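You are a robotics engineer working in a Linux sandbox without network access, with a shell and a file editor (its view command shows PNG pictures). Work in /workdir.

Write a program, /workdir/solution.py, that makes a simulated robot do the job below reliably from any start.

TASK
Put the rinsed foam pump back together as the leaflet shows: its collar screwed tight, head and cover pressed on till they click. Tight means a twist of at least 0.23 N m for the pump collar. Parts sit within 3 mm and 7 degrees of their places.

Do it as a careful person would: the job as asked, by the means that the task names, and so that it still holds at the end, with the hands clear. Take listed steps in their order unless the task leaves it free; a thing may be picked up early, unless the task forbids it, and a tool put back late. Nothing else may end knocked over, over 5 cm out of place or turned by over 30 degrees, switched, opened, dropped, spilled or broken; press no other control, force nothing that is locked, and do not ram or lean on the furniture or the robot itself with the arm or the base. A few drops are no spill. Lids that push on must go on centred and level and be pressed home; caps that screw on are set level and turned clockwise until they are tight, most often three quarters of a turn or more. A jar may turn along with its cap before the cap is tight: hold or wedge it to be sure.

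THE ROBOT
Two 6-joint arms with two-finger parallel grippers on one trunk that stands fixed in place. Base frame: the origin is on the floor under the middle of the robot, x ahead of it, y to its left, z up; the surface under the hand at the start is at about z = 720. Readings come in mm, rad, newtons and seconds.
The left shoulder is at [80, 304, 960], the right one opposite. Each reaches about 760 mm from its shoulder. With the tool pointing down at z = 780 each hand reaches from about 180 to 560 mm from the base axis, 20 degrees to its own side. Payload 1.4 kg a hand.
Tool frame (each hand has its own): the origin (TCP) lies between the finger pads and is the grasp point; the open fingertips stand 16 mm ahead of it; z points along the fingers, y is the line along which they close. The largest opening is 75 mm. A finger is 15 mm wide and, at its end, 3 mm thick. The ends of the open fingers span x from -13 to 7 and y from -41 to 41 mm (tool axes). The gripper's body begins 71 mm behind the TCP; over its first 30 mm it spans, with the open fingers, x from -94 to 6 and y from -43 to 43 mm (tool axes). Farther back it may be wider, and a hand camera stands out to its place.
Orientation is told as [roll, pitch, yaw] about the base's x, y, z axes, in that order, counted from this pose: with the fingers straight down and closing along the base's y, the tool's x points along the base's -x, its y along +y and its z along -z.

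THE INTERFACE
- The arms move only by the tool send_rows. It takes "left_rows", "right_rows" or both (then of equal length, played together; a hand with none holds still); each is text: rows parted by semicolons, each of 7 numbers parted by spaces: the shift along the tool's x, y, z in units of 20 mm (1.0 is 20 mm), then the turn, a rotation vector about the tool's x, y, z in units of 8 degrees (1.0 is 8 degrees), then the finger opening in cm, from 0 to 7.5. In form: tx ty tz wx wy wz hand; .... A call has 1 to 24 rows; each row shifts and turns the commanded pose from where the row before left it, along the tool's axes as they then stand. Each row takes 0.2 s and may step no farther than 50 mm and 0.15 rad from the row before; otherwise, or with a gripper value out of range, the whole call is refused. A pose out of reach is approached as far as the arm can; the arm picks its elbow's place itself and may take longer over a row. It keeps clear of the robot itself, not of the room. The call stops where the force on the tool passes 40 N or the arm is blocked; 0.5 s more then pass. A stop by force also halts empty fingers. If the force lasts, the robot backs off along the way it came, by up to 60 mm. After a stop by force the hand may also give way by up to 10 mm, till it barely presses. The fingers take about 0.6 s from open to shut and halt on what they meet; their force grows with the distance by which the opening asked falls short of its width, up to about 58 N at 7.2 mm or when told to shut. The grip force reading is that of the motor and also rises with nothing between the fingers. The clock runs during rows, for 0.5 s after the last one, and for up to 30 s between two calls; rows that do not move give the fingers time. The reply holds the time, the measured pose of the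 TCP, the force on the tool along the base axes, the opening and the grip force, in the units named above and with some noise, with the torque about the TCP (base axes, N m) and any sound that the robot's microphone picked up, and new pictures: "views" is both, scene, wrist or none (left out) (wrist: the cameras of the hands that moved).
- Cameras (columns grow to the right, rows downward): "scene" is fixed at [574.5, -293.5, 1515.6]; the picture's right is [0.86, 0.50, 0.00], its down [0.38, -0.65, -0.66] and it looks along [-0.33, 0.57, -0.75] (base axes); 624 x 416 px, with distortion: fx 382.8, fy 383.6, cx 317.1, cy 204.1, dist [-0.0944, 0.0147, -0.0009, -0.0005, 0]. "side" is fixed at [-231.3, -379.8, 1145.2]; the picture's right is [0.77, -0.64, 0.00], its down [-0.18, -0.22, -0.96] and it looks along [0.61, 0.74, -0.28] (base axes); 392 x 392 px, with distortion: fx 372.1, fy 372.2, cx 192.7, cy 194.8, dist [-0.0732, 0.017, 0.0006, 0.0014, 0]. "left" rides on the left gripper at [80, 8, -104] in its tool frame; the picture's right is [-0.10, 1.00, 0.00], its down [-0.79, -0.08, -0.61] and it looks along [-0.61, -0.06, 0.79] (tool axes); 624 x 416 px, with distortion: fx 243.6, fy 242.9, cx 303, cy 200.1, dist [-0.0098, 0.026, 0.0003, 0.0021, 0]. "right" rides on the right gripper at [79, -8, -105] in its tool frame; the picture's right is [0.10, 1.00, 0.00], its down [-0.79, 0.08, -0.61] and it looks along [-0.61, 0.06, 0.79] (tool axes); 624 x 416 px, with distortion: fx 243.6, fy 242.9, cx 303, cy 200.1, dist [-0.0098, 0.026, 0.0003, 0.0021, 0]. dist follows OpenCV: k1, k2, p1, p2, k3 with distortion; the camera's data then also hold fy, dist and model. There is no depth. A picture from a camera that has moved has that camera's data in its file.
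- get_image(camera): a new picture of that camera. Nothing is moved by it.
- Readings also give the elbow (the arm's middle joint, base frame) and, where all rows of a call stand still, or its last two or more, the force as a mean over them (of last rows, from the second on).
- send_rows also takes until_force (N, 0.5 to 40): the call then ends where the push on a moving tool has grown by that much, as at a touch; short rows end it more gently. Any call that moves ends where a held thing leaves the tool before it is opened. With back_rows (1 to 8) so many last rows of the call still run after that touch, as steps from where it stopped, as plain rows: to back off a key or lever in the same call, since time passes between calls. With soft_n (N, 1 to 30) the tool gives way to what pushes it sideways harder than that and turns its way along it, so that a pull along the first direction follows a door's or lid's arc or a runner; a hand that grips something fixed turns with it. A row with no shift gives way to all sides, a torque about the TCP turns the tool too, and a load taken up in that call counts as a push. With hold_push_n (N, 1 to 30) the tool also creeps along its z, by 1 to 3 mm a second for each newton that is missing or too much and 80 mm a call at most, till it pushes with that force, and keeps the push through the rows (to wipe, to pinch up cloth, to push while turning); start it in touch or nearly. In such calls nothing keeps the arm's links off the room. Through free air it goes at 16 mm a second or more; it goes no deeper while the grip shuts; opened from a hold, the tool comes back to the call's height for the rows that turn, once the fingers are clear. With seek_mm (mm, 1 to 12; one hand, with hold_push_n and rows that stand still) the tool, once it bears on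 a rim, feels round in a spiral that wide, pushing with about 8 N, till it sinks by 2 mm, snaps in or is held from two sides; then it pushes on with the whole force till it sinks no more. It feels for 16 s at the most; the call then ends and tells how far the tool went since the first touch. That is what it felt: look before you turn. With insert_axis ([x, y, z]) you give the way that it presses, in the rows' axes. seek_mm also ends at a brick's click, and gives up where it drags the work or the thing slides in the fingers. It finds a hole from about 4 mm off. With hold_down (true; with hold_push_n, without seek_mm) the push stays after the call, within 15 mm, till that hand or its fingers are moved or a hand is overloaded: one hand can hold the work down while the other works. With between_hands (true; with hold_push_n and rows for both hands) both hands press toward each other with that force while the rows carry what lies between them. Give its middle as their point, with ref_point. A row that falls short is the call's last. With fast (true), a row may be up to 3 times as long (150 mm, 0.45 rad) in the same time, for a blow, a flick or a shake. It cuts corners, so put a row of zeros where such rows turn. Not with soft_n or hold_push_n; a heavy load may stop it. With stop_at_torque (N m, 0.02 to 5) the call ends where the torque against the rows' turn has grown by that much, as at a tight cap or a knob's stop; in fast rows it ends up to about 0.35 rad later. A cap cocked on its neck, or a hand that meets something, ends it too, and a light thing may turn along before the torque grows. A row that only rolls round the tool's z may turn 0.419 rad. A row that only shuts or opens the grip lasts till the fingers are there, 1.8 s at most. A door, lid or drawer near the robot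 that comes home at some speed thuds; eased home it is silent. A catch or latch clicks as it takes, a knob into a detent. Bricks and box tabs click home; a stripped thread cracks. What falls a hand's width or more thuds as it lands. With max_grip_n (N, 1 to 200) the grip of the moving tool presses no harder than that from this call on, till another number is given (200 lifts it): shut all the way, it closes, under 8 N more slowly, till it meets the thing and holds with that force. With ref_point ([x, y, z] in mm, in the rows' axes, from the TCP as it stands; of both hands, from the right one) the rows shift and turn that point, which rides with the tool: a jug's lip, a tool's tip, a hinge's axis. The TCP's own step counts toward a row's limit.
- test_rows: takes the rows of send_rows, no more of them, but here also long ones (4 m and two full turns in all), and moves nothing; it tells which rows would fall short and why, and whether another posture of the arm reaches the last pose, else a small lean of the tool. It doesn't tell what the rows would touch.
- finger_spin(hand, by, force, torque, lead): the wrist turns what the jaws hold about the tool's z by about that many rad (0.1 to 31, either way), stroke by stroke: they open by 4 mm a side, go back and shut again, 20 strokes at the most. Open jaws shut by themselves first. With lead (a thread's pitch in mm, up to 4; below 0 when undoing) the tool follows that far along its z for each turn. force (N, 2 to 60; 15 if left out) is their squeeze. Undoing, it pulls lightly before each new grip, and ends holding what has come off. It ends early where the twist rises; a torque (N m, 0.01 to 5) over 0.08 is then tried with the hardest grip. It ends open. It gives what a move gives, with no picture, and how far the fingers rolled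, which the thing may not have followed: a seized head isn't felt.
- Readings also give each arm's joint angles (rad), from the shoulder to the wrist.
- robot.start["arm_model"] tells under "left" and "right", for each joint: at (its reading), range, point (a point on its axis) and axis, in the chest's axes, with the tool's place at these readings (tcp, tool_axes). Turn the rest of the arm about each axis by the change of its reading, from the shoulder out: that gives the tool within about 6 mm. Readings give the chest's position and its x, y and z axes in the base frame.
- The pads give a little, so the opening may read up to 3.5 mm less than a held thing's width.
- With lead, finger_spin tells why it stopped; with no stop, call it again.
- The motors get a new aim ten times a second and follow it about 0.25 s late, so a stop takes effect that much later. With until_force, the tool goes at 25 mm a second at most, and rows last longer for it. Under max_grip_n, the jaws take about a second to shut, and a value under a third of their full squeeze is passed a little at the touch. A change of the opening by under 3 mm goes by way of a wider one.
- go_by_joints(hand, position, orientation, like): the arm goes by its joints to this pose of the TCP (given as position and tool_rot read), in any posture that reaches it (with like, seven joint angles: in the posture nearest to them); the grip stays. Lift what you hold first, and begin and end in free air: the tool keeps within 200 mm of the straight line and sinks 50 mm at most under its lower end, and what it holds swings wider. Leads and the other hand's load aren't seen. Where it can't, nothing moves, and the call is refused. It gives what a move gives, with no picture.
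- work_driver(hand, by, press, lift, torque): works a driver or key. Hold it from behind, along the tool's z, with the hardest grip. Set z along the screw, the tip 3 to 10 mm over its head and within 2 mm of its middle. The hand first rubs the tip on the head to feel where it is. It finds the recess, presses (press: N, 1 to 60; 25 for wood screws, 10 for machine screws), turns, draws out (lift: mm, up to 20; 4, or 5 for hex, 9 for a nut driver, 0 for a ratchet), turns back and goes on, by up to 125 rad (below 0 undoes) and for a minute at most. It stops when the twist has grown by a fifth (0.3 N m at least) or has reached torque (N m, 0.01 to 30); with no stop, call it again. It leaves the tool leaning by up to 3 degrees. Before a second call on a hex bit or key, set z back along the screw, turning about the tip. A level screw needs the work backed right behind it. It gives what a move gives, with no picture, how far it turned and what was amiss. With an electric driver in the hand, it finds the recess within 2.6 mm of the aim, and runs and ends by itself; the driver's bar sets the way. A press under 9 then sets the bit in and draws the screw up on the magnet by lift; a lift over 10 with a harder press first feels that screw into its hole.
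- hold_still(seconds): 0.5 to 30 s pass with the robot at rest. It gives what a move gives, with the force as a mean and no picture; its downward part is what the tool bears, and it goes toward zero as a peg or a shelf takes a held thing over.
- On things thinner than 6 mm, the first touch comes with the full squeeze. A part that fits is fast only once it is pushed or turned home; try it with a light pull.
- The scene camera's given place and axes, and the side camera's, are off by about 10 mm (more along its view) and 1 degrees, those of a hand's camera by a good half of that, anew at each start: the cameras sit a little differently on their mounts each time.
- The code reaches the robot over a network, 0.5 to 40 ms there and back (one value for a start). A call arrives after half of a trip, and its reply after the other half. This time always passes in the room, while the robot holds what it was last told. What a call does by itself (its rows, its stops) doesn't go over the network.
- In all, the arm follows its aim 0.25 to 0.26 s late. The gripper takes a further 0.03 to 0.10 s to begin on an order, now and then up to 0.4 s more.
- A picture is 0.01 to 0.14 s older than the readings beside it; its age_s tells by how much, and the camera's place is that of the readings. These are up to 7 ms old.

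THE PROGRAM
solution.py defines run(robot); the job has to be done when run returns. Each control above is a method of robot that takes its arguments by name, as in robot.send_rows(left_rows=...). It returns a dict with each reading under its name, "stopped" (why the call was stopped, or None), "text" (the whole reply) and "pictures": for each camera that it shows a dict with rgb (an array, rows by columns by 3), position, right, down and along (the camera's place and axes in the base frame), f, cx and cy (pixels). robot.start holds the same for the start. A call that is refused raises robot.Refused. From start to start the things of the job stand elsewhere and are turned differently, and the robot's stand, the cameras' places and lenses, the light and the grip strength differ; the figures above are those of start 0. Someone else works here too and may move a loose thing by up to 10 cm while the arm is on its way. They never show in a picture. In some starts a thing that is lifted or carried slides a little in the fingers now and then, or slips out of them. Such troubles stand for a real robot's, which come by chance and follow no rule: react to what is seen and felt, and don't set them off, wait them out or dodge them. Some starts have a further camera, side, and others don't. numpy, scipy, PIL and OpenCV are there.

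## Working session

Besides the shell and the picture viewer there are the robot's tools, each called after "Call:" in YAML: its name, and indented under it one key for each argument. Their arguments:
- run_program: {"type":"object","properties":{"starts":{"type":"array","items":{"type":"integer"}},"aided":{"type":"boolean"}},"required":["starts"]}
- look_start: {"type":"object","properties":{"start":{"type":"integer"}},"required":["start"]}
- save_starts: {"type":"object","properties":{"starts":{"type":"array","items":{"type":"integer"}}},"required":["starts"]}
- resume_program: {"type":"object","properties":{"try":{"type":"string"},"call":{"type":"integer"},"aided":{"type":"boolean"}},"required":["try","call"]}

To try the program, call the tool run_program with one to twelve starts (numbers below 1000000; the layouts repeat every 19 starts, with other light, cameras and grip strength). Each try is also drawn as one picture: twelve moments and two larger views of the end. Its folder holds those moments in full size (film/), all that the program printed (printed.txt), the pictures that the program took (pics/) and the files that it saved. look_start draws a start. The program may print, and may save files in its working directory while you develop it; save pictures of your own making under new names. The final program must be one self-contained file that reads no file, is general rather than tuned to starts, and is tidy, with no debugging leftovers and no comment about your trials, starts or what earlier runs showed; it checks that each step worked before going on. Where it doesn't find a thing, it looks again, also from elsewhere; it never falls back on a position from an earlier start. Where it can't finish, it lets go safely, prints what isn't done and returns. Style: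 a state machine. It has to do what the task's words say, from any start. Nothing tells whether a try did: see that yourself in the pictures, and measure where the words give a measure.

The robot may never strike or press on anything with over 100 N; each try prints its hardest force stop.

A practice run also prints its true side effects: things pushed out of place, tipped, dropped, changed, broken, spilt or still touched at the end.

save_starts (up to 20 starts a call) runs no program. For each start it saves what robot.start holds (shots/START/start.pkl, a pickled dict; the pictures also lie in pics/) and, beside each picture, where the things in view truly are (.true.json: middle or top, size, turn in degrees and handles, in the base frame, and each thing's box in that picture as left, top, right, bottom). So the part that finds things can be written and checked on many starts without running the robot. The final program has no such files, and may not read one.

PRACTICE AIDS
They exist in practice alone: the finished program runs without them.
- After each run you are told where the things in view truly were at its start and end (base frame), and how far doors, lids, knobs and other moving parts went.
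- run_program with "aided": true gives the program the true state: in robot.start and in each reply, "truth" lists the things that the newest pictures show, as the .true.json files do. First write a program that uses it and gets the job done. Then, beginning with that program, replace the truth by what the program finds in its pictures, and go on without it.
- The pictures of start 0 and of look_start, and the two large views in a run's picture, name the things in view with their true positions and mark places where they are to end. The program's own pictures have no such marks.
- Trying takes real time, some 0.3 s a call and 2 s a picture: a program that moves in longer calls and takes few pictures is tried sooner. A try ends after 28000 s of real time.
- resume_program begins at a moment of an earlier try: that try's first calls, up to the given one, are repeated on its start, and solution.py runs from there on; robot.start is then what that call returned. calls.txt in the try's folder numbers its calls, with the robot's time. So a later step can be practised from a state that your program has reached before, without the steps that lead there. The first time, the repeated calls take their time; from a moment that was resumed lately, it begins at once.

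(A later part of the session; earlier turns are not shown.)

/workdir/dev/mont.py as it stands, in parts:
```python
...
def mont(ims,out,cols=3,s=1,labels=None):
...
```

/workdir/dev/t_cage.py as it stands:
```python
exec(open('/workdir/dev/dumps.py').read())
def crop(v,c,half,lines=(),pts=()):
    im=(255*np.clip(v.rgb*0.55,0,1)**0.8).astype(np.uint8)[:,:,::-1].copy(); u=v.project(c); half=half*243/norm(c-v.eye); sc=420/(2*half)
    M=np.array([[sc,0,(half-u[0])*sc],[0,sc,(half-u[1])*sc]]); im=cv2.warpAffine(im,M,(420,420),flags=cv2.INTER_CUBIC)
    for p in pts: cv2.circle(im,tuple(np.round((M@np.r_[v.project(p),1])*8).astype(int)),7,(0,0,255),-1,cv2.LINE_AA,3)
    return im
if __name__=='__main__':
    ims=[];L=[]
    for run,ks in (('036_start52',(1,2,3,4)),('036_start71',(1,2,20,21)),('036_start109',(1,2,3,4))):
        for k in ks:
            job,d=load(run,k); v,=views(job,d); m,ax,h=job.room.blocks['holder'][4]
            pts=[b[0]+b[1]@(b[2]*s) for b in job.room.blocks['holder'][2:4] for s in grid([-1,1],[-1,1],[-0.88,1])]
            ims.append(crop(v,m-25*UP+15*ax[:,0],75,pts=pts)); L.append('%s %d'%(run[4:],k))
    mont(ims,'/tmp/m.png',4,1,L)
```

```bash
cd /workdir/dev; sed -n 238,490p src/7_job.py
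```

```text
        """Forgets where a part is. One that was to be taken off the pump again is looked for there first."""
        self.unchecked |= self.over_pump(self.room.parts[kind])
        self.last_seen[kind], self.nozzle = self.room.parts.pop(kind).middle, None
        self.room.missed += [(kind, self.last_seen[kind])] * doubt
        raise Setback(f"the {kind.name} {why}")

    def find_pump(self):
        """Looks for the pump. If it has fallen over, only what the collar holds is still on it."""
        for kind in self.pump:
            self.room.parts.pop(kind, None)
        bottle = self.hunt(BOTTLE)
        if bottle.upright:
            self.put_pump(bottle.middle)
            self.tight &= MESH in self.pump or self.stands_well(bottle)
            self.twisted &= self.tight
            return self.choose
        self.on_bottle, self.pump, self.unchecked = self.pump if self.run_down else [BOTTLE], [], False
        return self.set_aside if self.carrier else self.choose

    def outside(self):
        """The parts of the pump that can be seen from outside."""
        hidden = [SPRING, PIN] + [BARREL] * (COLLAR in self.pump) + [PISTON, MESH] * (HEAD in self.pump)
        return [self.room.parts[kind] for kind in self.pump if kind not in hidden]

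    def sight_pump(self, view):
        """Finds the pump anew in a picture of the hand that is over it."""
        pump = self.outside()
        (moved,), (merit,) = likeliest([sightings(view, pump, pump, 18)], [(1,)], [(8, 8, 2)])
        trace("seen", view, pump[-1].moved(moved), pump[-1], merit)
        if merit < 0.6:
            self.lose(BOTTLE, "is not where it was")
        self.put_pump(self.spot + moved[:2])

    def compare(self, arm, extra, spread, reach):
        """The pump's outside and one more body, measured by both cameras, at the places that this arm reckons with.

        The pump may be reach mm off, and the other body by about spread (in x, y, z and rad). Unless
        the arm holds that body, it is taken to sit on the pump.
        """
        views = own, side = self.link.look(arm, arm.other)
        side.place(arm.other.offset)
        side.mask()
        pump, tied = [body for body in self.outside() if body.kind is not extra.kind], not arm.load
        sighted = [sightings(view, group, pump + [extra], reach + 5) for view in views for group in (pump, [extra])]
        (moved, slid, off), merits = likeliest(
            sighted, [(1, 0, 0), (tied, 1, 0), (1, 0, -1), (tied, 1, -1)],
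            [(reach / 2, reach / 2, 3), np.maximum(spread[:3], 1.5), [reach / 2] * 3])
        trace("merits", merits, moved, slid, off)
        if merits[0] + merits[2] < 0.5:
            self.lose(BOTTLE, "is not where it was")
        lift = moved[2] * UP
        for view, shift in ((own, -lift), (side, side.shift + off - lift)):
            view.place(shift)
            view.mask()
        bodies = [replace(body, middle=body.middle + moved - lift) for body in pump]
        bodies += [replace(extra, middle=extra.middle + tied * moved + slid - lift)]
        bodies = fit(views, bodies, [(1, 1, 0.5, 0.003)] * len(pump) + [spread], views, (3.5, 3, 2, 1.5, 1.5))
        bodies = {body.kind: body.moved(-own.shift) for body in bodies}
        trace("compare", own, side, bodies)
        arm.other.offset = side.shift - own.shift
        self.put_pump(np.mean([bodies[body.kind].middle[:2] for body in pump], 0))
        self.height_error, self.sights = own.shift[2], views
        return bodies

    def inspect(self, kind):
        """A part of the pump as it is seen to sit, and how far that is over its seat."""
        mouth = np.r_[self.spot, TABLE + SEAT[kind] + kind.height / 2]
        if not self.hand.faces(mouth):
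            self.look_at(mouth, SEAT)
        arm = self.hand
        if not arm.other.faces(mouth) or arm.other.gap < 70:
            tcp, rot = arm.pose()
            _, watch = plan_watch(arm, mouth, np.zeros(1), tcp[None, None], rot[None])
            arm.other.grip(75)
            arm.other.travel(*watch)
        seen = self.compare(arm, standing(kind, self.spot, self.level(kind)), (1, 1, 3, 0.03), 12)[kind]
        if seen.score < 0.65 and not kind.clear:
            shift = self.sights[0].shift
            pump = [body.moved(shift) for body in self.outside() if body.kind is not kind]
            leaning = search_askew(self.sights, standing(kind, self.spot, self.level(kind)).moved(shift), pump)
            leaning = self.compare(arm, leaning.moved(-shift), (2, 2, 3, 0.15), 6)[kind]
            seen = leaning if leaning.score > max(seen.score + 0.15, 0.5) else seen
        seen.middle = seen.middle + self.height_error * UP
        trace("check", seen)
        return seen, seen.at(0)[2] - TABLE - SEAT[kind]

    def peer(self, kind):
        """The spring or the pin as it is seen to sit in the barrel from above, or None."""
        views = self.look_at(np.r_[self.spot, TABLE + 126], SEAT, ranges=FROM_ABOVE)
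        if not views:
            raise Setback("there is no way to look into the barrel")
        self.sight_pump(views[0])
        body = standing(kind, self.spot, SEAT[kind])
        off = find_in_bore(views[0], refine(views, replace(self.room.parts[BARREL], floor=TABLE + 118)), kind)
        trace("peer", views[0], body, off)
        return None if off is None else replace(body, middle=body.middle + off)

    # ------------------------------------------------------------ fetching a part

    def hemmed_in(self, body):
        """Whether something taller stands right beside a part on the table."""
        return self.room.distance(body.at(body.kind.height + 25), (*SEAT, "table")) < 20

    def stands_well(self, bottle):
        xy = bottle.middle[:2]
        return (spot_merit(self.room, BOTTLE, xy[None])[0] > min(next(free_spots(self.room, BOTTLE, 1))[0] - 0.8, 0.5)
                and len(stroke_range(self.arms[0], xy)) > 35)

    def start_pump(self):
        self.pump = list(self.on_bottle)
        self.put_pump(self.spot)
        return self.choose

    def fetch(self):
        """Picks the next part in a grip that leads to its seat or, failing that, to a better place."""
        kind = self.kind
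        body, merit, grip, seat, rise = self.room.parts[kind], -np.inf, None, None, 60
        if kind is not BOTTLE:
            seat, rise = standing(kind, self.spot, SEAT[kind]), JOINTS[kind].hover - SEAT[kind]
            merit, grip, _ = best_grip(self.arms, body, [kind.pinch], [(0, seat)], rise, self.nozzle)
        self.goal = None
        pinches = kind.pinches[kind is BOTTLE and self.run_down:]
        for goals in waysides(self.arms[0], body, seat, rise) if merit < 1.5 else ():
            _, other, self.goal = best_grip(self.arms, body, pinches, goals, 60, self.nozzle)
            if grip := other or grip:
                break
        if grip is None:
            self.lose(kind, "cannot be gripped where it seems to be", doubt=False)
        trace("grip", grip, self.goal)
        self.pick(grip)
        return self.choose

    def sight_part(self, grip, level, reach):
        """The part that a hand is about to take, found anew unless the cage or the pump hides it."""
        view, = self.link.look(grip.arm)
        kind = grip.body.kind
        body = replace(grip.body, middle=np.r_[self.room.parts[kind].middle[:2], level])
        align(view, self.room.blocks["holder"], body.middle)
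        if self.room.in_sight(view.eye, body.at(grip.pinch), SEAT):
            seen = locate(view, body, reach)
            trace("pick", view, seen, self.room.parts[kind])
            if seen.score >= (0.38 if kind.pale else 0.25):
                body = self.room.parts[kind] = seen
            elif not self.over_pump(body):
                self.lose(kind, "is not where it was")
        if kind is HEAD and body.upright and self.nozzle is None:
            self.nozzle = find_nozzle(view, body)
            trace("nozzle", self.nozzle)
            if abs(self.nozzle @ grip.rot[:, 1]) > 0.5:
                raise Setback("the head's nozzle would be between the fingers")
        return body.moved(-view.shift)

    def pick(self, grip):
        arm, kind, planned = grip.arm, grip.body.kind, grip.body.middle
        self.make_way(arm)
        arm.grip(grip.opening)
        first, *stops = grip.approach()
        arm.travel(grip.tcp + grip.rot @ first, grip.rot)
        for stop in (*stops, np.zeros(3)):
            seen = self.sight_part(grip, planned[2], 16 if stop.any() else 7)
            if norm(seen.middle - planned) > 14:
                raise Setback(f"the {kind.name} has moved")
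            grip = grip.on(seen)
            tcp = grip.tcp + grip.rot @ stop
            if not arm.line(tcp, grip.rot, step=8, until_force=12):
                arm.barred.append(arm.solve(grip.tcp, grip.rot))
                raise Setback(f"a finger met something at the {kind.name}")
            arm.settle(tcp, grip.rot, 0.7)
        out = np.zeros(3) if self.over_pump(seen) else way_out(self.room, self.room.parts[kind])
        arm.close_on(grip.width, kind.squeeze)
        trace("gap", arm.gap, grip.width)
        if not (max(grip.width - 4.5, 1) < arm.gap < grip.width + (10 if kind is HEAD else 5)):
            arm.grip(grip.opening)
            self.lose(kind, "is not between the fingers")
        del self.room.parts[kind]
        arm.take([grip.gripped])
        arm.load, self.nozzle, self.jams = [centred(arm.load[0], grip.pinch)], None, 0
        if out.any():
            arm.line(arm.pose()[0] + out, grip.rot, step=6)
        self.lift(arm, 50)

    def lift(self, arm, least=0):
        """Raises what a hand holds off the table or out of the pump."""
        (tcp, rot), body = arm.pose(), arm.held()[0]
        wanted = JOINTS[body.kind].hover if body.kind in JOINTS and self.over_pump(body) else 45
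        rise = max(least, TABLE + wanted - body.balls()[:, 2].min())
        if rise > 3:
            arm.line(tcp + rise * UP, rot, step=12)

    @staticmethod
    def lower(arm, tcp, rot, push, beyond):
        """Goes straight down to tcp and up to beyond mm farther, till it pushes with push newtons.

        The push is judged both by the force reading and by how far the soft arm falls short. Gives
        how far over tcp it ended.
        """
        rest, short = arm.read("ft_force")[2], 0.0
        while ((over := (arm.pose()[0] - tcp)[2]) > 0.7 - beyond
               and arm.read("ft_force")[2] - rest + 1.2 * short < 2 * push):
            goal = max(over - np.clip(over - 7, 3, 9), -beyond)
            arm.line(tcp + goal * UP, rot, step=5)
            short = max(short + (arm.pose()[0] - tcp)[2] - goal - 0.3, 0)
            trace("steer", np.r_[0, 0, tcp[2] - arm.pose()[0][2]] + [short, 0, 0], 0, arm.read("ft_force")[2] - rest)
        if short > 2:
            arm.nudge(short * UP)
        return over

    @staticmethod
    def release(arm, back=45):
        """Opens the fingers and draws them clear."""
        arm.load = []
        arm.grip(arm.gap + (7 if arm.gap < 14 else 14))
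        tcp, rot = arm.pose()
        ways = np.array([unit(UP - rot[:, 2]), UP])
        free = arm.clearance(arm.solve(tcp + back * ways, np.array([rot, rot])), without=SEAT)
        away = ways[np.minimum(free, 8).argmax()]
        arm.line(tcp + 14 * away, rot, step=5)
        arm.line(tcp + back * away, rot)

    def set_aside(self):
        """Chooses a place on the table for the held part or pump."""
        arm = self.carrier
        load = arm.load[-1]
        goals = []
        for count, places in enumerate(resting_places(self.room, load.kind), 1):
            goals += [(merit + placings(arm, load, arm.gap, goal, 60)[0].max(), goal)
                      for merit, goal in places if goal.upright or len(arm.load) == 1]
            merit, self.goal = max(goals, key=lambda option: option[0], default=(-np.inf, None))
            if count >= 4 and merit > -np.inf:
                return self.put_down
        raise Setback(f"there is no place for the {load.kind.name}")

    def put_down(self):
        """Sets the held part or pump on the table."""
        arm, goal = self.carrier, self.goal
        merits, tcps, rots = placings(arm, arm.load[-1], arm.gap, goal, 60)
        merits -= 0.2 * np.abs(arm.solve(tcps, rots) - arm.joints()).max(1)
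        if merits.max() == -np.inf:
            self.setbacks += 1
            return self.set_aside if self.setbacks < MOST_SETBACKS else self.give_up
        tcp, rot = tcps[merits.argmax()], rots[merits.argmax()]
        self.make_way(arm)
        arm.travel(tcp + 50 * UP, rot)
        arm.line(tcp + 16 * UP, rot, step=10)
        self.lower(arm, tcp, rot, 3, 14)
        if len(arm.load) > 1:
            self.put_pump(arm.held()[0].middle)
            self.release(arm)
            return self.choose
        self.room.parts[goal.kind] = replace(goal, middle=np.r_[arm.held()[0].middle[:2], goal.middle[2]])
        self.release(arm)
        view, = self.link.look(arm)
        if goal.kind is BOTTLE and goal.upright and len(self.on_bottle) > 1:
```

```bash
cd /workdir; ls; ls tries 2>/dev/null | tail -15; cat dev/mont.py; cat dev/ends.py; for s in 225 228 232; do d=$(ls -d */*065*$s* 2>/dev/null | head -1); echo $d; cat $d/printed.txt | head -30; done
```

```text
dev
pics
runs
shots
solution.py
start0
import pickle,cv2,numpy as np,sys
def mont(ims,out,cols=3,s=1,labels=None):
    ims=[np.ascontiguousarray(i) for i in ims]
    ims=[cv2.resize(i,None,fx=s,fy=s,interpolation=cv2.INTER_CUBIC) for i in ims]
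    H=max(i.shape[0] for i in ims);W=max(i.shape[1] for i in ims)
    ims=[cv2.copyMakeBorder(i,0,H-i.shape[0],0,W-i.shape[1],cv2.BORDER_CONSTANT) for i in ims]
    if labels:
        for i,l in zip(ims,labels): cv2.putText(i,str(l),(4,16),0,0.5,(0,255,255),1)
    while len(ims)%cols: ims.append(np.zeros_like(ims[0]))
    cv2.imwrite(out,np.vstack([np.hstack(ims[j:j+cols]) for j in range(0,len(ims),cols)]))
def load(f): return pickle.load(open(f,'rb'))
import glob,cv2,sys; from mont import mont
ims=[];labels=[]
for r in sorted(glob.glob('/workdir/runs/%s_*'%sys.argv[1])):
    im=cv2.imread(sorted(glob.glob(r+'/film/*.png'))[-1]); h,w=im.shape[:2]
    ims.append(cv2.resize(im[int(.1*h):int(.85*h),int(.25*w):int(.8*w)],(420,380),interpolation=cv2.INTER_CUBIC)); labels.append(r[-8:])
mont(ims,'/tmp/m.png',4,1,labels)
runs/065_start225
setback: the piston is not where it was
setback: the piston is no longer seated
setback: the piston is not on the pump
setback: the piston is nowhere to be seen
setback: the piston is not on the pump
setback: the piston is nowhere to be seen
setback: the piston is not on the pump
setback: the piston is nowhere to be seen
setback: the piston is not on the pump
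setback: the piston is nowhere to be seen
Not done: the piston is not fitted; the collar is not fitted; the mesh is not fitted; the head is not fitted; the cover is not fitted; the collar is not tight
runs/065_start228
setback: the cover is not where it was
setback: the cover is not where it was
setback: the cover is not where it was
setback: the cover is nowhere to be seen
setback: the cover is not on the pump
setback: the cover is not where it was
setback: the cover is not where it was
setback: the cover is not where it was
setback: the cover is nowhere to be seen
setback: the cover is not on the pump
setback: the cover is not where it was
setback: the cover is not where it was
setback: the cover is not where it was
setback: the cover is nowhere to be seen
Not done: the cover is not fitted
runs/065_start232
setback: the left arm could not get there
setback: the collar is not where it was
setback: the head is not where it was
setback: the mesh is no longer seated
setback: the mesh is not on the pump
setback: the mesh is not on the pump
setback: the mesh is not on the pump
setback: a finger met something at the mesh
setback: the mesh is not between the fingers
setback: the mesh is not between the fingers
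setback: the mesh is not seen in the fingers
setback: the mesh is not on the pump
setback: the mesh is nowhere to be seen
setback: the mesh is not on the pump
setback: the mesh is nowhere to be seen
setback: the mesh is not on the pump
setback: the mesh is nowhere to be seen
Not done: the mesh is not fitted; the head is not fitted; the cover is not fitted
```

```bash
cd /workdir/dev; sed -n 490,545p src/7_job.py; grep -n "missed" src/*.py; grep -n "def locate" -A28 src/*.py; ls ../runs/065_start228/pics | tr '\n' ' ' | cut -c1-3000; echo; sed -n 560,625p ../runs/065_start228/calls.txt | cut -c1-110
```

```text
        if goal.kind is BOTTLE and goal.upright and len(self.on_bottle) > 1:
            self.start_pump()
            self.sight_pump(view)
            return self.choose
        seen = locate(view, self.room.parts[goal.kind], 12)
        trace("seen", view, seen, goal)
        if seen.score < (0.38 if goal.kind.pale else 0.25):
            self.lose(goal.kind, "did not stay as it was put")
        self.room.parts[goal.kind] = seen
        return self.start_pump if goal.kind is BOTTLE and goal.upright else self.choose

    # ------------------------------------------------------------ putting it together

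    def aim(self, arm, reach, least=0.0):
        """Measures the held part against the pump, where a loose receiver has to score least or more.

        Gives the point of the table under the receiving mouth, the tool axes that hold the part
        upright, and the receiver's score.
        """
        kind = arm.load[0].kind
        bodies = self.compare(arm, arm.held()[0], (2.5, 2.5, 2.5, 0.04), reach)
        held, receiver = bodies[kind], bodies[JOINTS[kind].receiver]
        trace("aim", held, receiver, bodies)
        if held.score < 0.25:
            raise Setback(f"the {kind.name} is not seen in the fingers")
        arm.take([held])
        if receiver.score < least and receiver.kind is self.pump[-1] and len(self.pump) > 1:
            self.pump.pop()
            self.unchecked = True
            raise Setback(f"the {receiver.kind.name} is no longer seated")
        top = receiver.kind.height
        origin = receiver.at(top) - (SEAT[receiver.kind] + top) * UP
        return origin, swing_onto(held.axis, UP) @ arm.pose()[1], receiver.score

    @staticmethod
    def carry(arm, origin, rot, level):
        """Brings the held part's foot to level over origin."""
        tcp = origin + level * UP - rot @ arm.load[0].at(0)
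        if not arm.line(tcp, rot, step=8, until_force=12):
            raise Setback(f"the {arm.load[0].kind.name} met something")
        arm.settle(tcp, rot, 1.5)

    @staticmethod
    def steer(arm, origin, gate, floor):
        """Edges the held part down to floor, passing the gate only when centred. False where it catches."""
        tries = stalls = 0
        while stalls < 4:
            miss = origin + (gate.level + gate.tip) * UP - arm.held()[0].at(gate.tip)
            if miss[2] > gate.level - floor:
                return True
            sink = 1.8
            if miss[2] < -0.2 and norm(miss[:2]) > gate.within and tries < 8:
                sink, tries = np.clip(-miss[2] - 1.2, -0.5, sink), tries + (miss[2] > -2.5)
            before = arm.pose()[0][2]
            arm.nudge(np.r_[0.8 * miss[:2], -sink])
            stalls = stalls + 1 if sink > 1.5 and before - arm.pose()[0][2] < 0.7 else max(stalls - 1, 0)
src/4_room.py:12:    time that a part is not where it seemed to be, it is noted in missed with that place.
src/4_room.py:16:        self.parts, self.clutter, self.missed = {}, 0.0, []
src/4_room.py:168:    found = [body for body in found if sum(k is kind and norm(body.middle - at) < 12 for k, at in room.missed) < 3]
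src/7_job.py:232:                self.room.missed.append((kind, body.middle))
src/7_job.py:234:        self.unchecked, self.room.missed = kind is not BOTTLE, []
src/7_job.py:241:        self.room.missed += [(kind, self.last_seen[kind])] * doubt
src/4_room.py:124:def locate(view, body, reach):
src/4_room.py-125-    """A body found anew in one picture, up to reach mm from where it is believed to be."""
src/4_room.py-126-    (moved,), _ = likeliest([sightings(view, [body], (), reach)], [(1,)], [(reach / 2, reach / 2, 2.5)])
src/4_room.py-127-    return refine([view], replace(body, middle=body.middle + moved))
src/4_room.py-128-
src/4_room.py-129-
src/4_room.py-130-def reconcile(views, body):
src/4_room.py-131-    """A find fitted to each view by itself, since their cameras may be some mm apart from where they seem."""
src/4_room.py-132-    each = [locate(view, body, 9) for view in views]
src/4_room.py-133-    return Body(body.kind, np.mean([seen.middle for seen in each], 0), unit(sum(seen.axis for seen in each)),
src/4_room.py-134-                body.floor, np.mean([seen.score for seen in each]))
src/4_room.py-135-
src/4_room.py-136-
src/4_room.py-137-def standing_ways(room, kind, xy):
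src/4_room.py-138-    """A part upright at xy: the way it is put ready and, close to the holder, on its plate."""
src/4_room.py-139-    by_holder = kind is not PIN and any(norm(np.maximum(np.abs((np.r_[xy, TABLE] - middle) @ axes) - half, 0)) < 12
src/4_room.py-140-                                        for middle, axes, half in room.blocks.get("holder", ()))
src/4_room.py-141-    return [as_laid_out(kind, xy)] + [standing(kind, xy, HOLDER_PLATE)] * by_holder
src/4_room.py-142-
src/4_room.py-143-
src/4_room.py-144-def scan(views, room, kind, region):
src/4_room.py-145-    """Rough places of a large upright part, the likeliest first."""
src/4_room.py-146-    (x0, y0), (x1, y1) = region
src/4_room.py-147-    found = []
src/4_room.py-148-    for xy in grid(np.arange(x0 + 35, x1 + 35, 70), np.arange(y0 + 35, y1 + 35, 70)):
src/4_room.py-149-        near = nearest_views(views, room, standing(kind, xy), 4)
src/4_room.py-150-        found.append(best_shift(near, standing(kind, xy), grid(span(36, 3.6), span(36, 3.6), [0]), 36))
src/4_room.py-151-    return [body.middle[:2] for body in sorted(found, key=lambda body: -body.score)]
src/4_room.py-152-
000_left.json 000_left.png 000_right.json 000_right.png 000_scene.json 000_scene.png 000_side.json 000_side.png 005_right.json 005_right.png 008_right.json 008_right.png 011_right.json 011_right.png 013_right.json 013_right.png 016_right.json 016_right.png 018_right.json 018_right.png 021_right.json 021_right.png 024_left.json 024_left.png 027_left.json 027_left.png 029_left.json 029_left.png 032_left.json 032_left.png 034_left.json 034_left.png 037_left.json 037_left.png 039_left.json 039_left.png 042_left.json 042_left.png 044_left.json 044_left.png 051_left.json 051_left.png 056_left.json 056_left.png 076_left.json 076_left.png 081_left.json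 081_left.png 085_left.json 085_left.png 089_left.json 089_left.png 092_left.json 092_left.png 1003_left.json 1003_left.png 1009_right.json 1009_right.png 1014_left.json 1014_left.png 1019_left.json 1019_left.png 1022_left.json 1022_left.png 1027_left.json 1027_left.png 1031_left.json 1031_left.png 104_left.json 104_left.png 104_right.json 104_right.png 107_left.json 107_left.png 107_right.json 107_right.png 111_left.json 111_left.png 111_right.json 111_right.png 130_left.json 130_left.png 130_right.json 130_right.png 138_left.json 138_left.png 143_left.json 143_left.png 158_left.json 158_left.png 158_right.json 158_right.png 160_left.json 160_left.png 160_right.json 160_right.png 181_left.json 181_left.png 186_left.json 186_left.png 190_left.json 190_left.png 204_left.json 204_left.png 204_right.json 204_right.png 206_left.json 206_left.png 206_right.json 206_right.png 229_left.json 229_left.png 233_left.json 233_left.png 238_left.json 238_left.png 253_left.json 253_left.png 253_right.json 253_right.png 255_left.json 255_left.png 255_right.json 255_right.png 272_left.json 272_left.png 272_right.json 272_right.png 278_left.json 278_left.png 283_left.json 283_left.png 296_left.json 296_left.png 296_right.json 296_right.png 300_left.json 300_left.png 300_right.json 300_right.png 325_left.json 325_left.png 325_right.json 325_right.png 349_left.json 349_left.png 349_right.json 349_right.png 357_left.json 357_left.png 372_left.json 372_left.png 390_left.json 390_left.png 404_left.json 404_left.png 404_right.json 404_right.png 411_left.json 411_left.png 421_right.json 421_right.png 486_left.json 486_left.png 486_right.json 486_right.png 493_left.json 493_left.png 496_left.json 496_left.png 506_left.json 506_left.png 506_right.json 506_right.png 509_left.json 509_left.png 509_right.json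 509_right.png 523_left.json 523_left.png 523_right.json 523_right.png 527_left.json 527_left.png 532_left.json 532_left.png 543_left.json 543_left.png 543_right.json 543_right.png 546_left.json 546_left.png 546_right.json 546_right.png 565_left.json 565_left.png 565_right.json 565_right.png 566_left.json 566_left.png 566_right.json 566_right.png 571_left.json 571_left.png 576_left.json 576_left.png 579_left.json 579_left.png 584_right.json 584_right.png 589_left.json 589_left.png 595_left.json 595_left.png 598_left.json 598_left.pn

560 844.2 s send_rows
561 846.6 s send_rows
562 847.4 s send_rows
563 848.5 s send_rows
564 850.9 s send_rows
565 851.6 s send_rows
566 856.5 s send_rows
567 857.2 s send_rows
568 859.8 s send_rows
569 861.7 s send_rows
570 862.4 s send_rows
571 864.6 s send_rows
572 867.8 s send_rows
573 868.5 s send_rows
574 875.5 s send_rows
575 876.2 s send_rows
576 880.5 s send_rows
577 881.2 s send_rows
578 888.3 s send_rows
579 889.0 s send_rows
580 892.6 s send_rows
581 896.1 s send_rows
582 898.0 s send_rows
583 898.8 s send_rows
584 902.3 s send_rows
585 905.8 s send_rows
586 909.1 s send_rows
587 909.8 s send_rows
588 913.0 s send_rows
589 913.7 s send_rows
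590 916.5 s send_rows
591 918.5 s send_rows
592 919.2 s send_rows
593 922.1 s send_rows
594 926.7 s send_rows
595 927.4 s send_rows
596 930.8 s send_rows
597 932.7 s send_rows
598 936.4 s send_rows
599 937.1 s send_rows
600 938.3 s send_rows
601 942.9 s send_rows
602 943.6 s send_rows
603 944.5 s send_rows
604 948.5 s send_rows
605 949.2 s send_rows
606 953.3 s send_rows
607 958.6 s send_rows
608 959.5 s send_rows
609 960.2 s send_rows
610 962.4 s send_rows
611 967.2 s send_rows
612 967.9 s send_rows
613 970.6 s send_rows
614 975.0 s send_rows
615 975.7 s send_rows
616 978.2 s send_rows
617 980.9 s send_rows
618 981.6 s send_rows
619 984.0 s send_rows
620 989.4 s send_rows
621 991.9 s send_rows
622 995.4 s send_rows
623 996.1 s send_rows
624 998.6 s send_rows
625 1000.9 s send_rows
```

```bash
cd /workdir/dev; ls ../runs/065_start232/pics | grep png | tr '\n' ' ' | cut -c1-4000; echo; sed -n 612,670p ../runs/065_start232/calls.txt | cut -c1-150; cat t_cov.py; cat t_pick.py; cat pics.py
```

```text
000_left.png 000_right.png 000_scene.png 000_side.png 006_right.png 008_right.png 011_right.png 013_right.png 016_right.png 018_right.png 021_right.png 024_left.png 027_left.png 029_left.png 032_left.png 034_left.png 037_left.png 039_left.png 042_left.png 044_left.png 049_left.png 053_left.png 074_left.png 079_left.png 084_left.png 090_left.png 095_left.png 1001_left.png 1001_right.png 1024_left.png 1024_right.png 1025_left.png 1025_right.png 1031_left.png 1036_left.png 1041_right.png 1047_left.png 1051_left.png 1055_left.png 1059_left.png 1064_left.png 1070_left.png 1075_right.png 1081_left.png 1085_left.png 1089_left.png 1093_left.png 1098_left.png 1102_left.png 1107_right.png 1111_right.png 1116_left.png 1120_left.png 1127_left.png 1131_left.png 1131_right.png 1132_left.png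 1132_right.png 1138_left.png 1143_left.png 1148_left.png 1153_left.png 1159_right.png 1165_left.png 1169_left.png 1174_left.png 1179_left.png 117_left.png 1184_left.png 1189_left.png 1193_left.png 1198_left.png 1203_left.png 1208_left.png 1212_left.png 1219_left.png 1223_left.png 1223_right.png 1224_left.png 1224_right.png 122_left.png 1230_left.png 1234_left.png 1239_left.png 1243_left.png 1249_right.png 1254_left.png 1258_left.png 1262_left.png 1266_left.png 1271_left.png 1275_left.png 127_left.png 1280_right.png 1284_right.png 1289_left.png 1294_left.png 1300_right.png 131_left.png 133_left.png 147_left.png 147_right.png 150_left.png 150_right.png 155_left.png 155_right.png 186_left.png 186_right.png 190_left.png 190_right.png 192_left.png 192_right.png 202_left.png 202_right.png 209_left.png 214_left.png 230_left.png 230_right.png 232_left.png 232_right.png 253_left.png 256_left.png 261_left.png 274_left.png 274_right.png 278_left.png 278_right.png 298_left.png 302_left.png 308_left.png 322_left.png 322_right.png 324_left.png 324_right.png 343_left.png 343_right.png 351_left.png 357_left.png 361_left.png 365_left.png 368_left.png 372_left.png 385_left.png 385_right.png 390_left.png 390_right.png 412_left.png 412_right.png 420_left.png 436_left.png 450_left.png 466_left.png 466_right.png 471_left.png 483_right.png 515_left.png 515_right.png 522_left.png 525_left.png 536_left.png 536_right.png 538_left.png 538_right.png 561_left.png 561_right.png 582_left.png 582_right.png 603_left.png 603_right.png 616_left.png 616_right.png 620_left.png 626_left.png 631_left.png 636_left.png 641_left.png 646_left.png 650_left.png 655_left.png 665_left.png 665_right.png 679_left.png 683_left.png 687_left.png 687_right.png 688_left.png 688_right.png 693_left.png 697_left.png 701_left.png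 705_left.png 709_left.png 712_left.png 718_left.png 732_left.png 732_right.png 734_left.png 734_right.png 749_left.png 749_right.png 750_left.png 750_right.png 758_left.png 762_left.png 767_left.png 771_left.png 775_left.png 779_left.png 785_left.png 804_left.png 807_left.png 811_left.png 814_left.png 819_left.png 834_left.png 834_right.png 836_left.png 836_right.png 855_left.png 855_right.png 856_left.png 856_right.png 863_left.png 867_left.png 871_left.png 876_left.png 880_left.png 884_left.png 889_left.png 895_left.png 901_left.png 906_left.png 912_left.png 923_left.png 927_left.png 931_left.png 936_left.png 940_left.png 944_left.png 947_left.png 961_left.png 966_left.png 970_left.png 975_left.png 977_left.png 989_left.png 989_right.png 997_left.png 997_right.png 

612 965.6 s send_rows
613 972.2 s send_rows
614 974.8 s send_rows
615 978.2 s send_rows
616 979.9 s send_rows
617 981.0 s send_rows
618 981.7 s send_rows
619 982.5 s send_rows
620 983.2 s send_rows
621 984.1 s send_rows
622 984.8 s send_rows
623 985.8 s send_rows
624 987.3 s send_rows
625 988.4 s send_rows
626 989.1 s send_rows
627 990.2 s send_rows
628 994.6 s send_rows
629 996.4 s send_rows
630 997.1 s send_rows
631 997.9 s send_rows
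632 1002.1 s send_rows
633 1002.8 s send_rows
634 1004.9 s send_rows
635 1009.9 s send_rows
636 1010.7 s send_rows
637 1012.0 s send_rows
638 1014.1 s send_rows
639 1014.9 s send_rows
640 1016.1 s send_rows
641 1018.3 s send_rows
642 1021.1 s send_rows
643 1021.8 s send_rows
644 1022.6 s send_rows
645 1025.2 s send_rows
646 1029.3 s send_rows
647 1030.1 s send_rows
648 1031.9 s send_rows
649 1036.1 s send_rows
650 1038.6 s send_rows
651 1039.3 s send_rows
652 1040.3 s send_rows
653 1044.3 s send_rows
654 1047.2 s send_rows
655 1047.9 s send_rows
656 1051.5 s send_rows
657 1054.5 s send_rows
658 1055.2 s send_rows
659 1057.4 s send_rows
660 1058.1 s send_rows
661 1058.8 s send_rows
662 1059.7 s send_rows
663 1060.5 s send_rows
664 1061.8 s send_rows
665 1062.6 s send_rows
666 1063.3 s send_rows
667 1064.0 s send_rows
668 1065.1 s send_rows
669 1066.5 s send_rows
670 1068.4 s send_rows
import os; os.environ['OMP_NUM_THREADS']=os.environ['OPENBLAS_NUM_THREADS']='1'
from t_cage import *
import re,time,inspect
cv2.setNumThreads(1)
exec(inspect.getsource(pump.search).replace('best if best.score > least else None','best').replace('def search','def search0'),pump.__dict__)
half=int(sys.argv[1])>0; rng=np.random.default_rng(int(half)); kind=K[os.environ.get('KIND','cover')]
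fs=sorted(glob.glob('/workdir/runs/04*/ov/*_.pkl')); rng.shuffle(fs); tp=[];wrong=[];fp=[]; t0=time.time()
for f in fs:
    if len(tp)+len(wrong)>=45 and len(fp)>=25: break
    job,d=load(None,f); t=d['T'].get(kind.name); a=job.hand
    if not t or t['centre'][2]>760 or a.load or len(d['reply']['pictures'])>1 or a.gap<70: continue
    v=views(job,d)[0]; T=np.array(t['centre']); job.room.parts.pop(kind,None)
    c=v.eye+v.axes[:,2]*(735-v.eye[2])/v.axes[2,2]
    vis=v.shows(T+np.array([[0,0,0],[0,0,.4],[0,0,-.4]])*kind.height).all() and norm(T-v.eye)<300 and job.room.in_sight(v.eye,T)
    if vis and len(tp)+len(wrong)<45:
        b=pump.search0([v],job.room,kind,around(T+np.r_[rng.uniform(-100,100,2),0],170))
        if b and norm(b.middle-T)<20: tp.append((round(b.score,2),b.upright))
        else: wrong.append((f[14:25]+f[-9:-5],b and round(b.score,2),round(locate(v,standing(kind,T),12).score,2),round(norm(T-v.eye)),round(unit(T-v.eye)[2],2)))
    elif not v.shows(T[None])[0] and len(fp)<25 and v.axes[2,2]<-0.4 and 200<c[0]<560:
        b=pump.search0([v],job.room,kind,around(c,170)); fp.append((round(b.score,2),b.upright) if b else (0,True))
P=lambda L:' '.join('%.2f%s'%(s,'' if u else '*') for s,u in sorted(L))
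print('true',P(tp)); print('wrong',' '.join('%s:%s/%s d%s %s'%w for w in wrong)); print('absent',P(fp),time.time()-t0)
import os; os.environ['OMP_NUM_THREADS']=os.environ['OPENBLAS_NUM_THREADS']='1'
exec(open('/workdir/dev/dumps.py').read())
import collections
def scores(v,b,reach,others=()):
    sh=grid(span(reach,1),span(reach,1),[0])
    m=merits_among(v,b,others,sh); c=replace(b,middle=b.middle+sh[m.argmax()])
    spread = (6, 6, 0.7, 0.0002) if abs(c.axis[2]) > 0.99 else (6, 6, 2.5, 0.15)
    f,=fit([v],[c],[spread],reaches=(3.5,2.5,1.5,1.5))
    old=refine([v],best_shift([v],b,sh))
    return f,(old.score,merits_among(v,f,others,np.zeros((1,3)))[0],f.score,norm(old.middle-f.middle))
R=collections.defaultdict(list); rng=np.random.default_rng(0)
for f in sorted(glob.glob('/workdir/runs/03[%s]_*/ov/*_pick_*.jpg'%sys.argv[1])):
    run=f.split('/')[3]; k=int(f.split('/')[-1][:3])
    try: job,d=load(run,k)
    except Exception as e: continue
    v,=views(job,d); was=d['was']; t=d['T'].get(was.kind.name); key=was.kind.name+('' if was.upright else '-')
    if t is None or norm((was.middle-t['centre'])[:2])>28: R[key+' gone'].append(scores(v,was,16)[1]); continue
    b,s=scores(v,was,16); R[key].append(s)
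    if s[3]>2 or s[1]<0.35: print(run,k,key,np.round(s,2).tolist(),b.middle-t['centre'],d['seen'].middle-t['centre'])
    for _ in range(6):
        a=rng.uniform(0,7); c=replace(was,middle=was.middle+(2*was.kind.radius+25+30*(not was.upright))*np.array([np.cos(a),np.sin(a),0]))
        if v.shows(c.middle) and job.room.has_room_for(c): R[key+' false'].append(scores(v,c,16)[1]); break
np.set_printoptions(precision=2)
for k in sorted(R):
    a=np.array(R[k]); print('%-14s n%3d'%(k,len(a)),*[np.percentile(a[:,j],[50,90,100] if ' ' in k else [0,10,50]) for j in range(3)])
import sys,glob,cv2; sys.path.insert(0,'/workdir/dev'); from mont import mont
ims=[];L=[]
for a in sys.argv[1:]:
    run,ks=a.split(':'); fs=sorted(f for f in glob.glob('/workdir/runs/%s/pics/*.png'%run) if not f.split('/')[-1].startswith('000'))
    for k in ks.split(','): f=fs[int(k)-1]; ims.append(cv2.imread(f)); L.append(run[4:]+' '+f.split('/')[-1])
mont(ims,'/tmp/m.png',3 if len(ims)>4 else 2,1,L)
```

```bash
cd /workdir/dev; python3 - <<'E'
from mont import mont; import cv2
n='616_left 620_left 626_left 631_left 636_left 641_left 646_left 650_left 655_left 665_left 665_right 679_left'.split()
mont([cv2.imread('../runs/065_start232/pics/%s.png'%k) for k in n],'/tmp/m.png',3,1,n)
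import glob
fs=sorted(glob.glob('../runs/065_start228/pics/*.png'),key=lambda f:int(f.split('/')[-1].split('_')[0]))
fs=[f for f in fs if 570<int(f.split('/')[-1].split('_')[0])<640][:12]
mont([cv2.imread(f) for f in fs],'/tmp/m2.png',3,1,[f.split('/')[-1] for f in fs])
E
cat ../runs/065_start228/pics/571_left.json; sed -n 100,200p src/4_room.py
```

```text
{"position": [467.7, 103.6, 835.1], "right": [0.9991, 0.0089, -0.0411], "down": [0.0417, -0.3374, 0.9405], "along": [-0.0054, -0.9414, -0.3375], "f": 243.6, "cx": 303.0, "cy": 200.1, "fy": 242.9, "dist": [-0.0098, 0.026, 0.0003, 0.0021, 0], "model": "radial", "age_s": 0.049}        for heading in circle(24) if slope < 2.9 else [] if kind is SPRING else [0.0]:
            axis = np.array([np.sin(slope) * np.cos(heading), np.sin(slope) * np.sin(heading), np.cos(slope)])
            yield Body(kind, np.r_[xy - kind.bulk * axis[:2], TABLE + level], axis)


def nearest_views(views, room, body, count=6):
    ends = np.array([body.at(0), body.middle, body.at(body.kind.height)])
    ends[:, 2] = np.maximum(ends[:, 2], TABLE + 8)
    views = [view for view in views if view.shows(ends).any()]
    if not views:
        return views
    clear = room.in_sight(np.array([view.eye for view in views])[:, None], ends, (body.kind,))
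    shown = (clear & [view.shows(ends) for view in views]).sum(1)
    order = np.argsort([norm(view.eye - body.middle) for view in views] - 150 * shown)
    return [views[k] for k in order[:count] if shown[k]]


def refine(views, body):
    """A rough find, fitted to the views and scored anew."""
    spread = (6, 6, 0.7, 0.0002) if abs(body.axis[2]) > 0.99 else (6, 6, 2.5, 0.15 if len(views) > 1 else 0.02, 0.15)
    body, = fit(views, [body], [spread], reaches=(3.5, 2.5, 1.5, 1.5))
    return best_shift(views, body, np.zeros((1, 3)))


def locate(view, body, reach):
    """A body found anew in one picture, up to reach mm from where it is believed to be."""
    (moved,), _ = likeliest([sightings(view, [body], (), reach)], [(1,)], [(reach / 2, reach / 2, 2.5)])
    return refine([view], replace(body, middle=body.middle + moved))


def reconcile(views, body):
    """A find fitted to each view by itself, since their cameras may be some mm apart from where they seem."""
    each = [locate(view, body, 9) for view in views]
    return Body(body.kind, np.mean([seen.middle for seen in each], 0), unit(sum(seen.axis for seen in each)),
                body.floor, np.mean([seen.score for seen in each]))


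def standing_ways(room, kind, xy):
    """A part upright at xy: the way it is put ready and, close to the holder, on its plate."""
    by_holder = kind is not PIN and any(norm(np.maximum(np.abs((np.r_[xy, TABLE] - middle) @ axes) - half, 0)) < 12
                                        for middle, axes, half in room.blocks.get("holder", ()))
    return [as_laid_out(kind, xy)] + [standing(kind, xy, HOLDER_PLATE)] * by_holder


def scan(views, room, kind, region):
    """Rough places of a large upright part, the likeliest first."""
    (x0, y0), (x1, y1) = region
    found = []
    for xy in grid(np.arange(x0 + 35, x1 + 35, 70), np.arange(y0 + 35, y1 + 35, 70)):
        near = nearest_views(views, room, standing(kind, xy), 4)
        found.append(best_shift(near, standing(kind, xy), grid(span(36, 3.6), span(36, 3.6), [0]), 36))
    return [body.middle[:2] for body in sorted(found, key=lambda body: -body.score)]


def search(views, room, kind, region, expected=None):
    """The best find of a part in a region of the table, or None. Less will do where it is expected."""
    def free(places, count):
        places = (xy for xy in places if room.is_free(np.r_[xy, TABLE + kind.radius], kind))
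        return [(xy, nearest_views(views, room, standing(kind, xy))) for xy in islice(places, count)]

    patches, found = free(spots(views, kind, region), 10), []
    shifts = grid(span(18, 2), span(18, 2), [0])
    for xy, near in [] if kind is BARREL else free(scan(views, room, kind, region), 6) if kind.pale else patches:
        found += filter(room.has_room_for, [best_shift(near, body, shifts) for body in standing_ways(room, kind, xy)])
    if max((body.score for body in found), default=0) < (0.55 if kind.pale else 0.7):
        shifts = grid(span(15, 2.5), span(15, 2.5), [0])
        for xy, near in patches[:4]:
            found += filter(room.has_room_for, [best_shift(near[:4], body, shifts) for body in other_ways(kind, xy)])
    found = [body for body in found if sum(k is kind and norm(body.middle - at) < 12 for k, at in room.missed) < 3]
    found.sort(key=lambda body: body.score)
    found = found[-3:] + list({round(body.axis[2], 2): body for body in found[:-3]}.values())
    best, merit = None, -np.inf
    for body in found:
        near = nearest_views(views, room, body)
        body = refine(near, body)
        apart = reconcile(near, body) if len(views) == len(near) == 2 else body
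        if apart.score + 0.06 * body.upright > merit:
            best, merit = max(body, apart, key=lambda body: body.score), apart.score + 0.06 * body.upright
    if best is None:
        return None
    least = ({BOTTLE: 0.4, HEAD: 0.44} if best.upright else {SPRING: 0.58, COVER: 0.55, HEAD: 0.44}).get(kind, 0.48)
    if expected is not None and norm(best.middle - expected) < 15:
        least = 0.42 if kind.pale else 0.38
    return best if best.score > least else None


def search_neck(views, kind, foot, region):
    """The upright bottle, found by the barrel or the collar that sits on its neck, or None."""
    floor, shifts = BOTTLE.height * (kind is BARREL), grid(span(14, 2), span(14, 2), [0])
    found = [refine([view], best_shift([view], standing(kind, xy, foot, floor), shifts))
             for view in views[-2:] for xy in islice(spots([view], kind, region, BOTTLE.height + 6), 3)]
    best = max(found, key=lambda body: body.score, default=None)
    return replace(standing(BOTTLE, best.middle), score=best.score) if best and best.score > 0.48 else None


def search_askew(views, seated, pump):
    """The likeliest way in which a part leans in or on the pump's mouth, given how it should sit."""
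    shifts, found = grid(span(7.5, 2.5), span(7.5, 2.5), span(6, 2)), []
    for slope, heading, high in grid((0.2, 0.4, 0.6, 0.8), circle(12), (6, 20)):
        axis = about(2, heading) @ about(1, slope) @ UP
        body = Body(seated.kind, seated.at(high) + axis * seated.kind.height / 2, axis)
```

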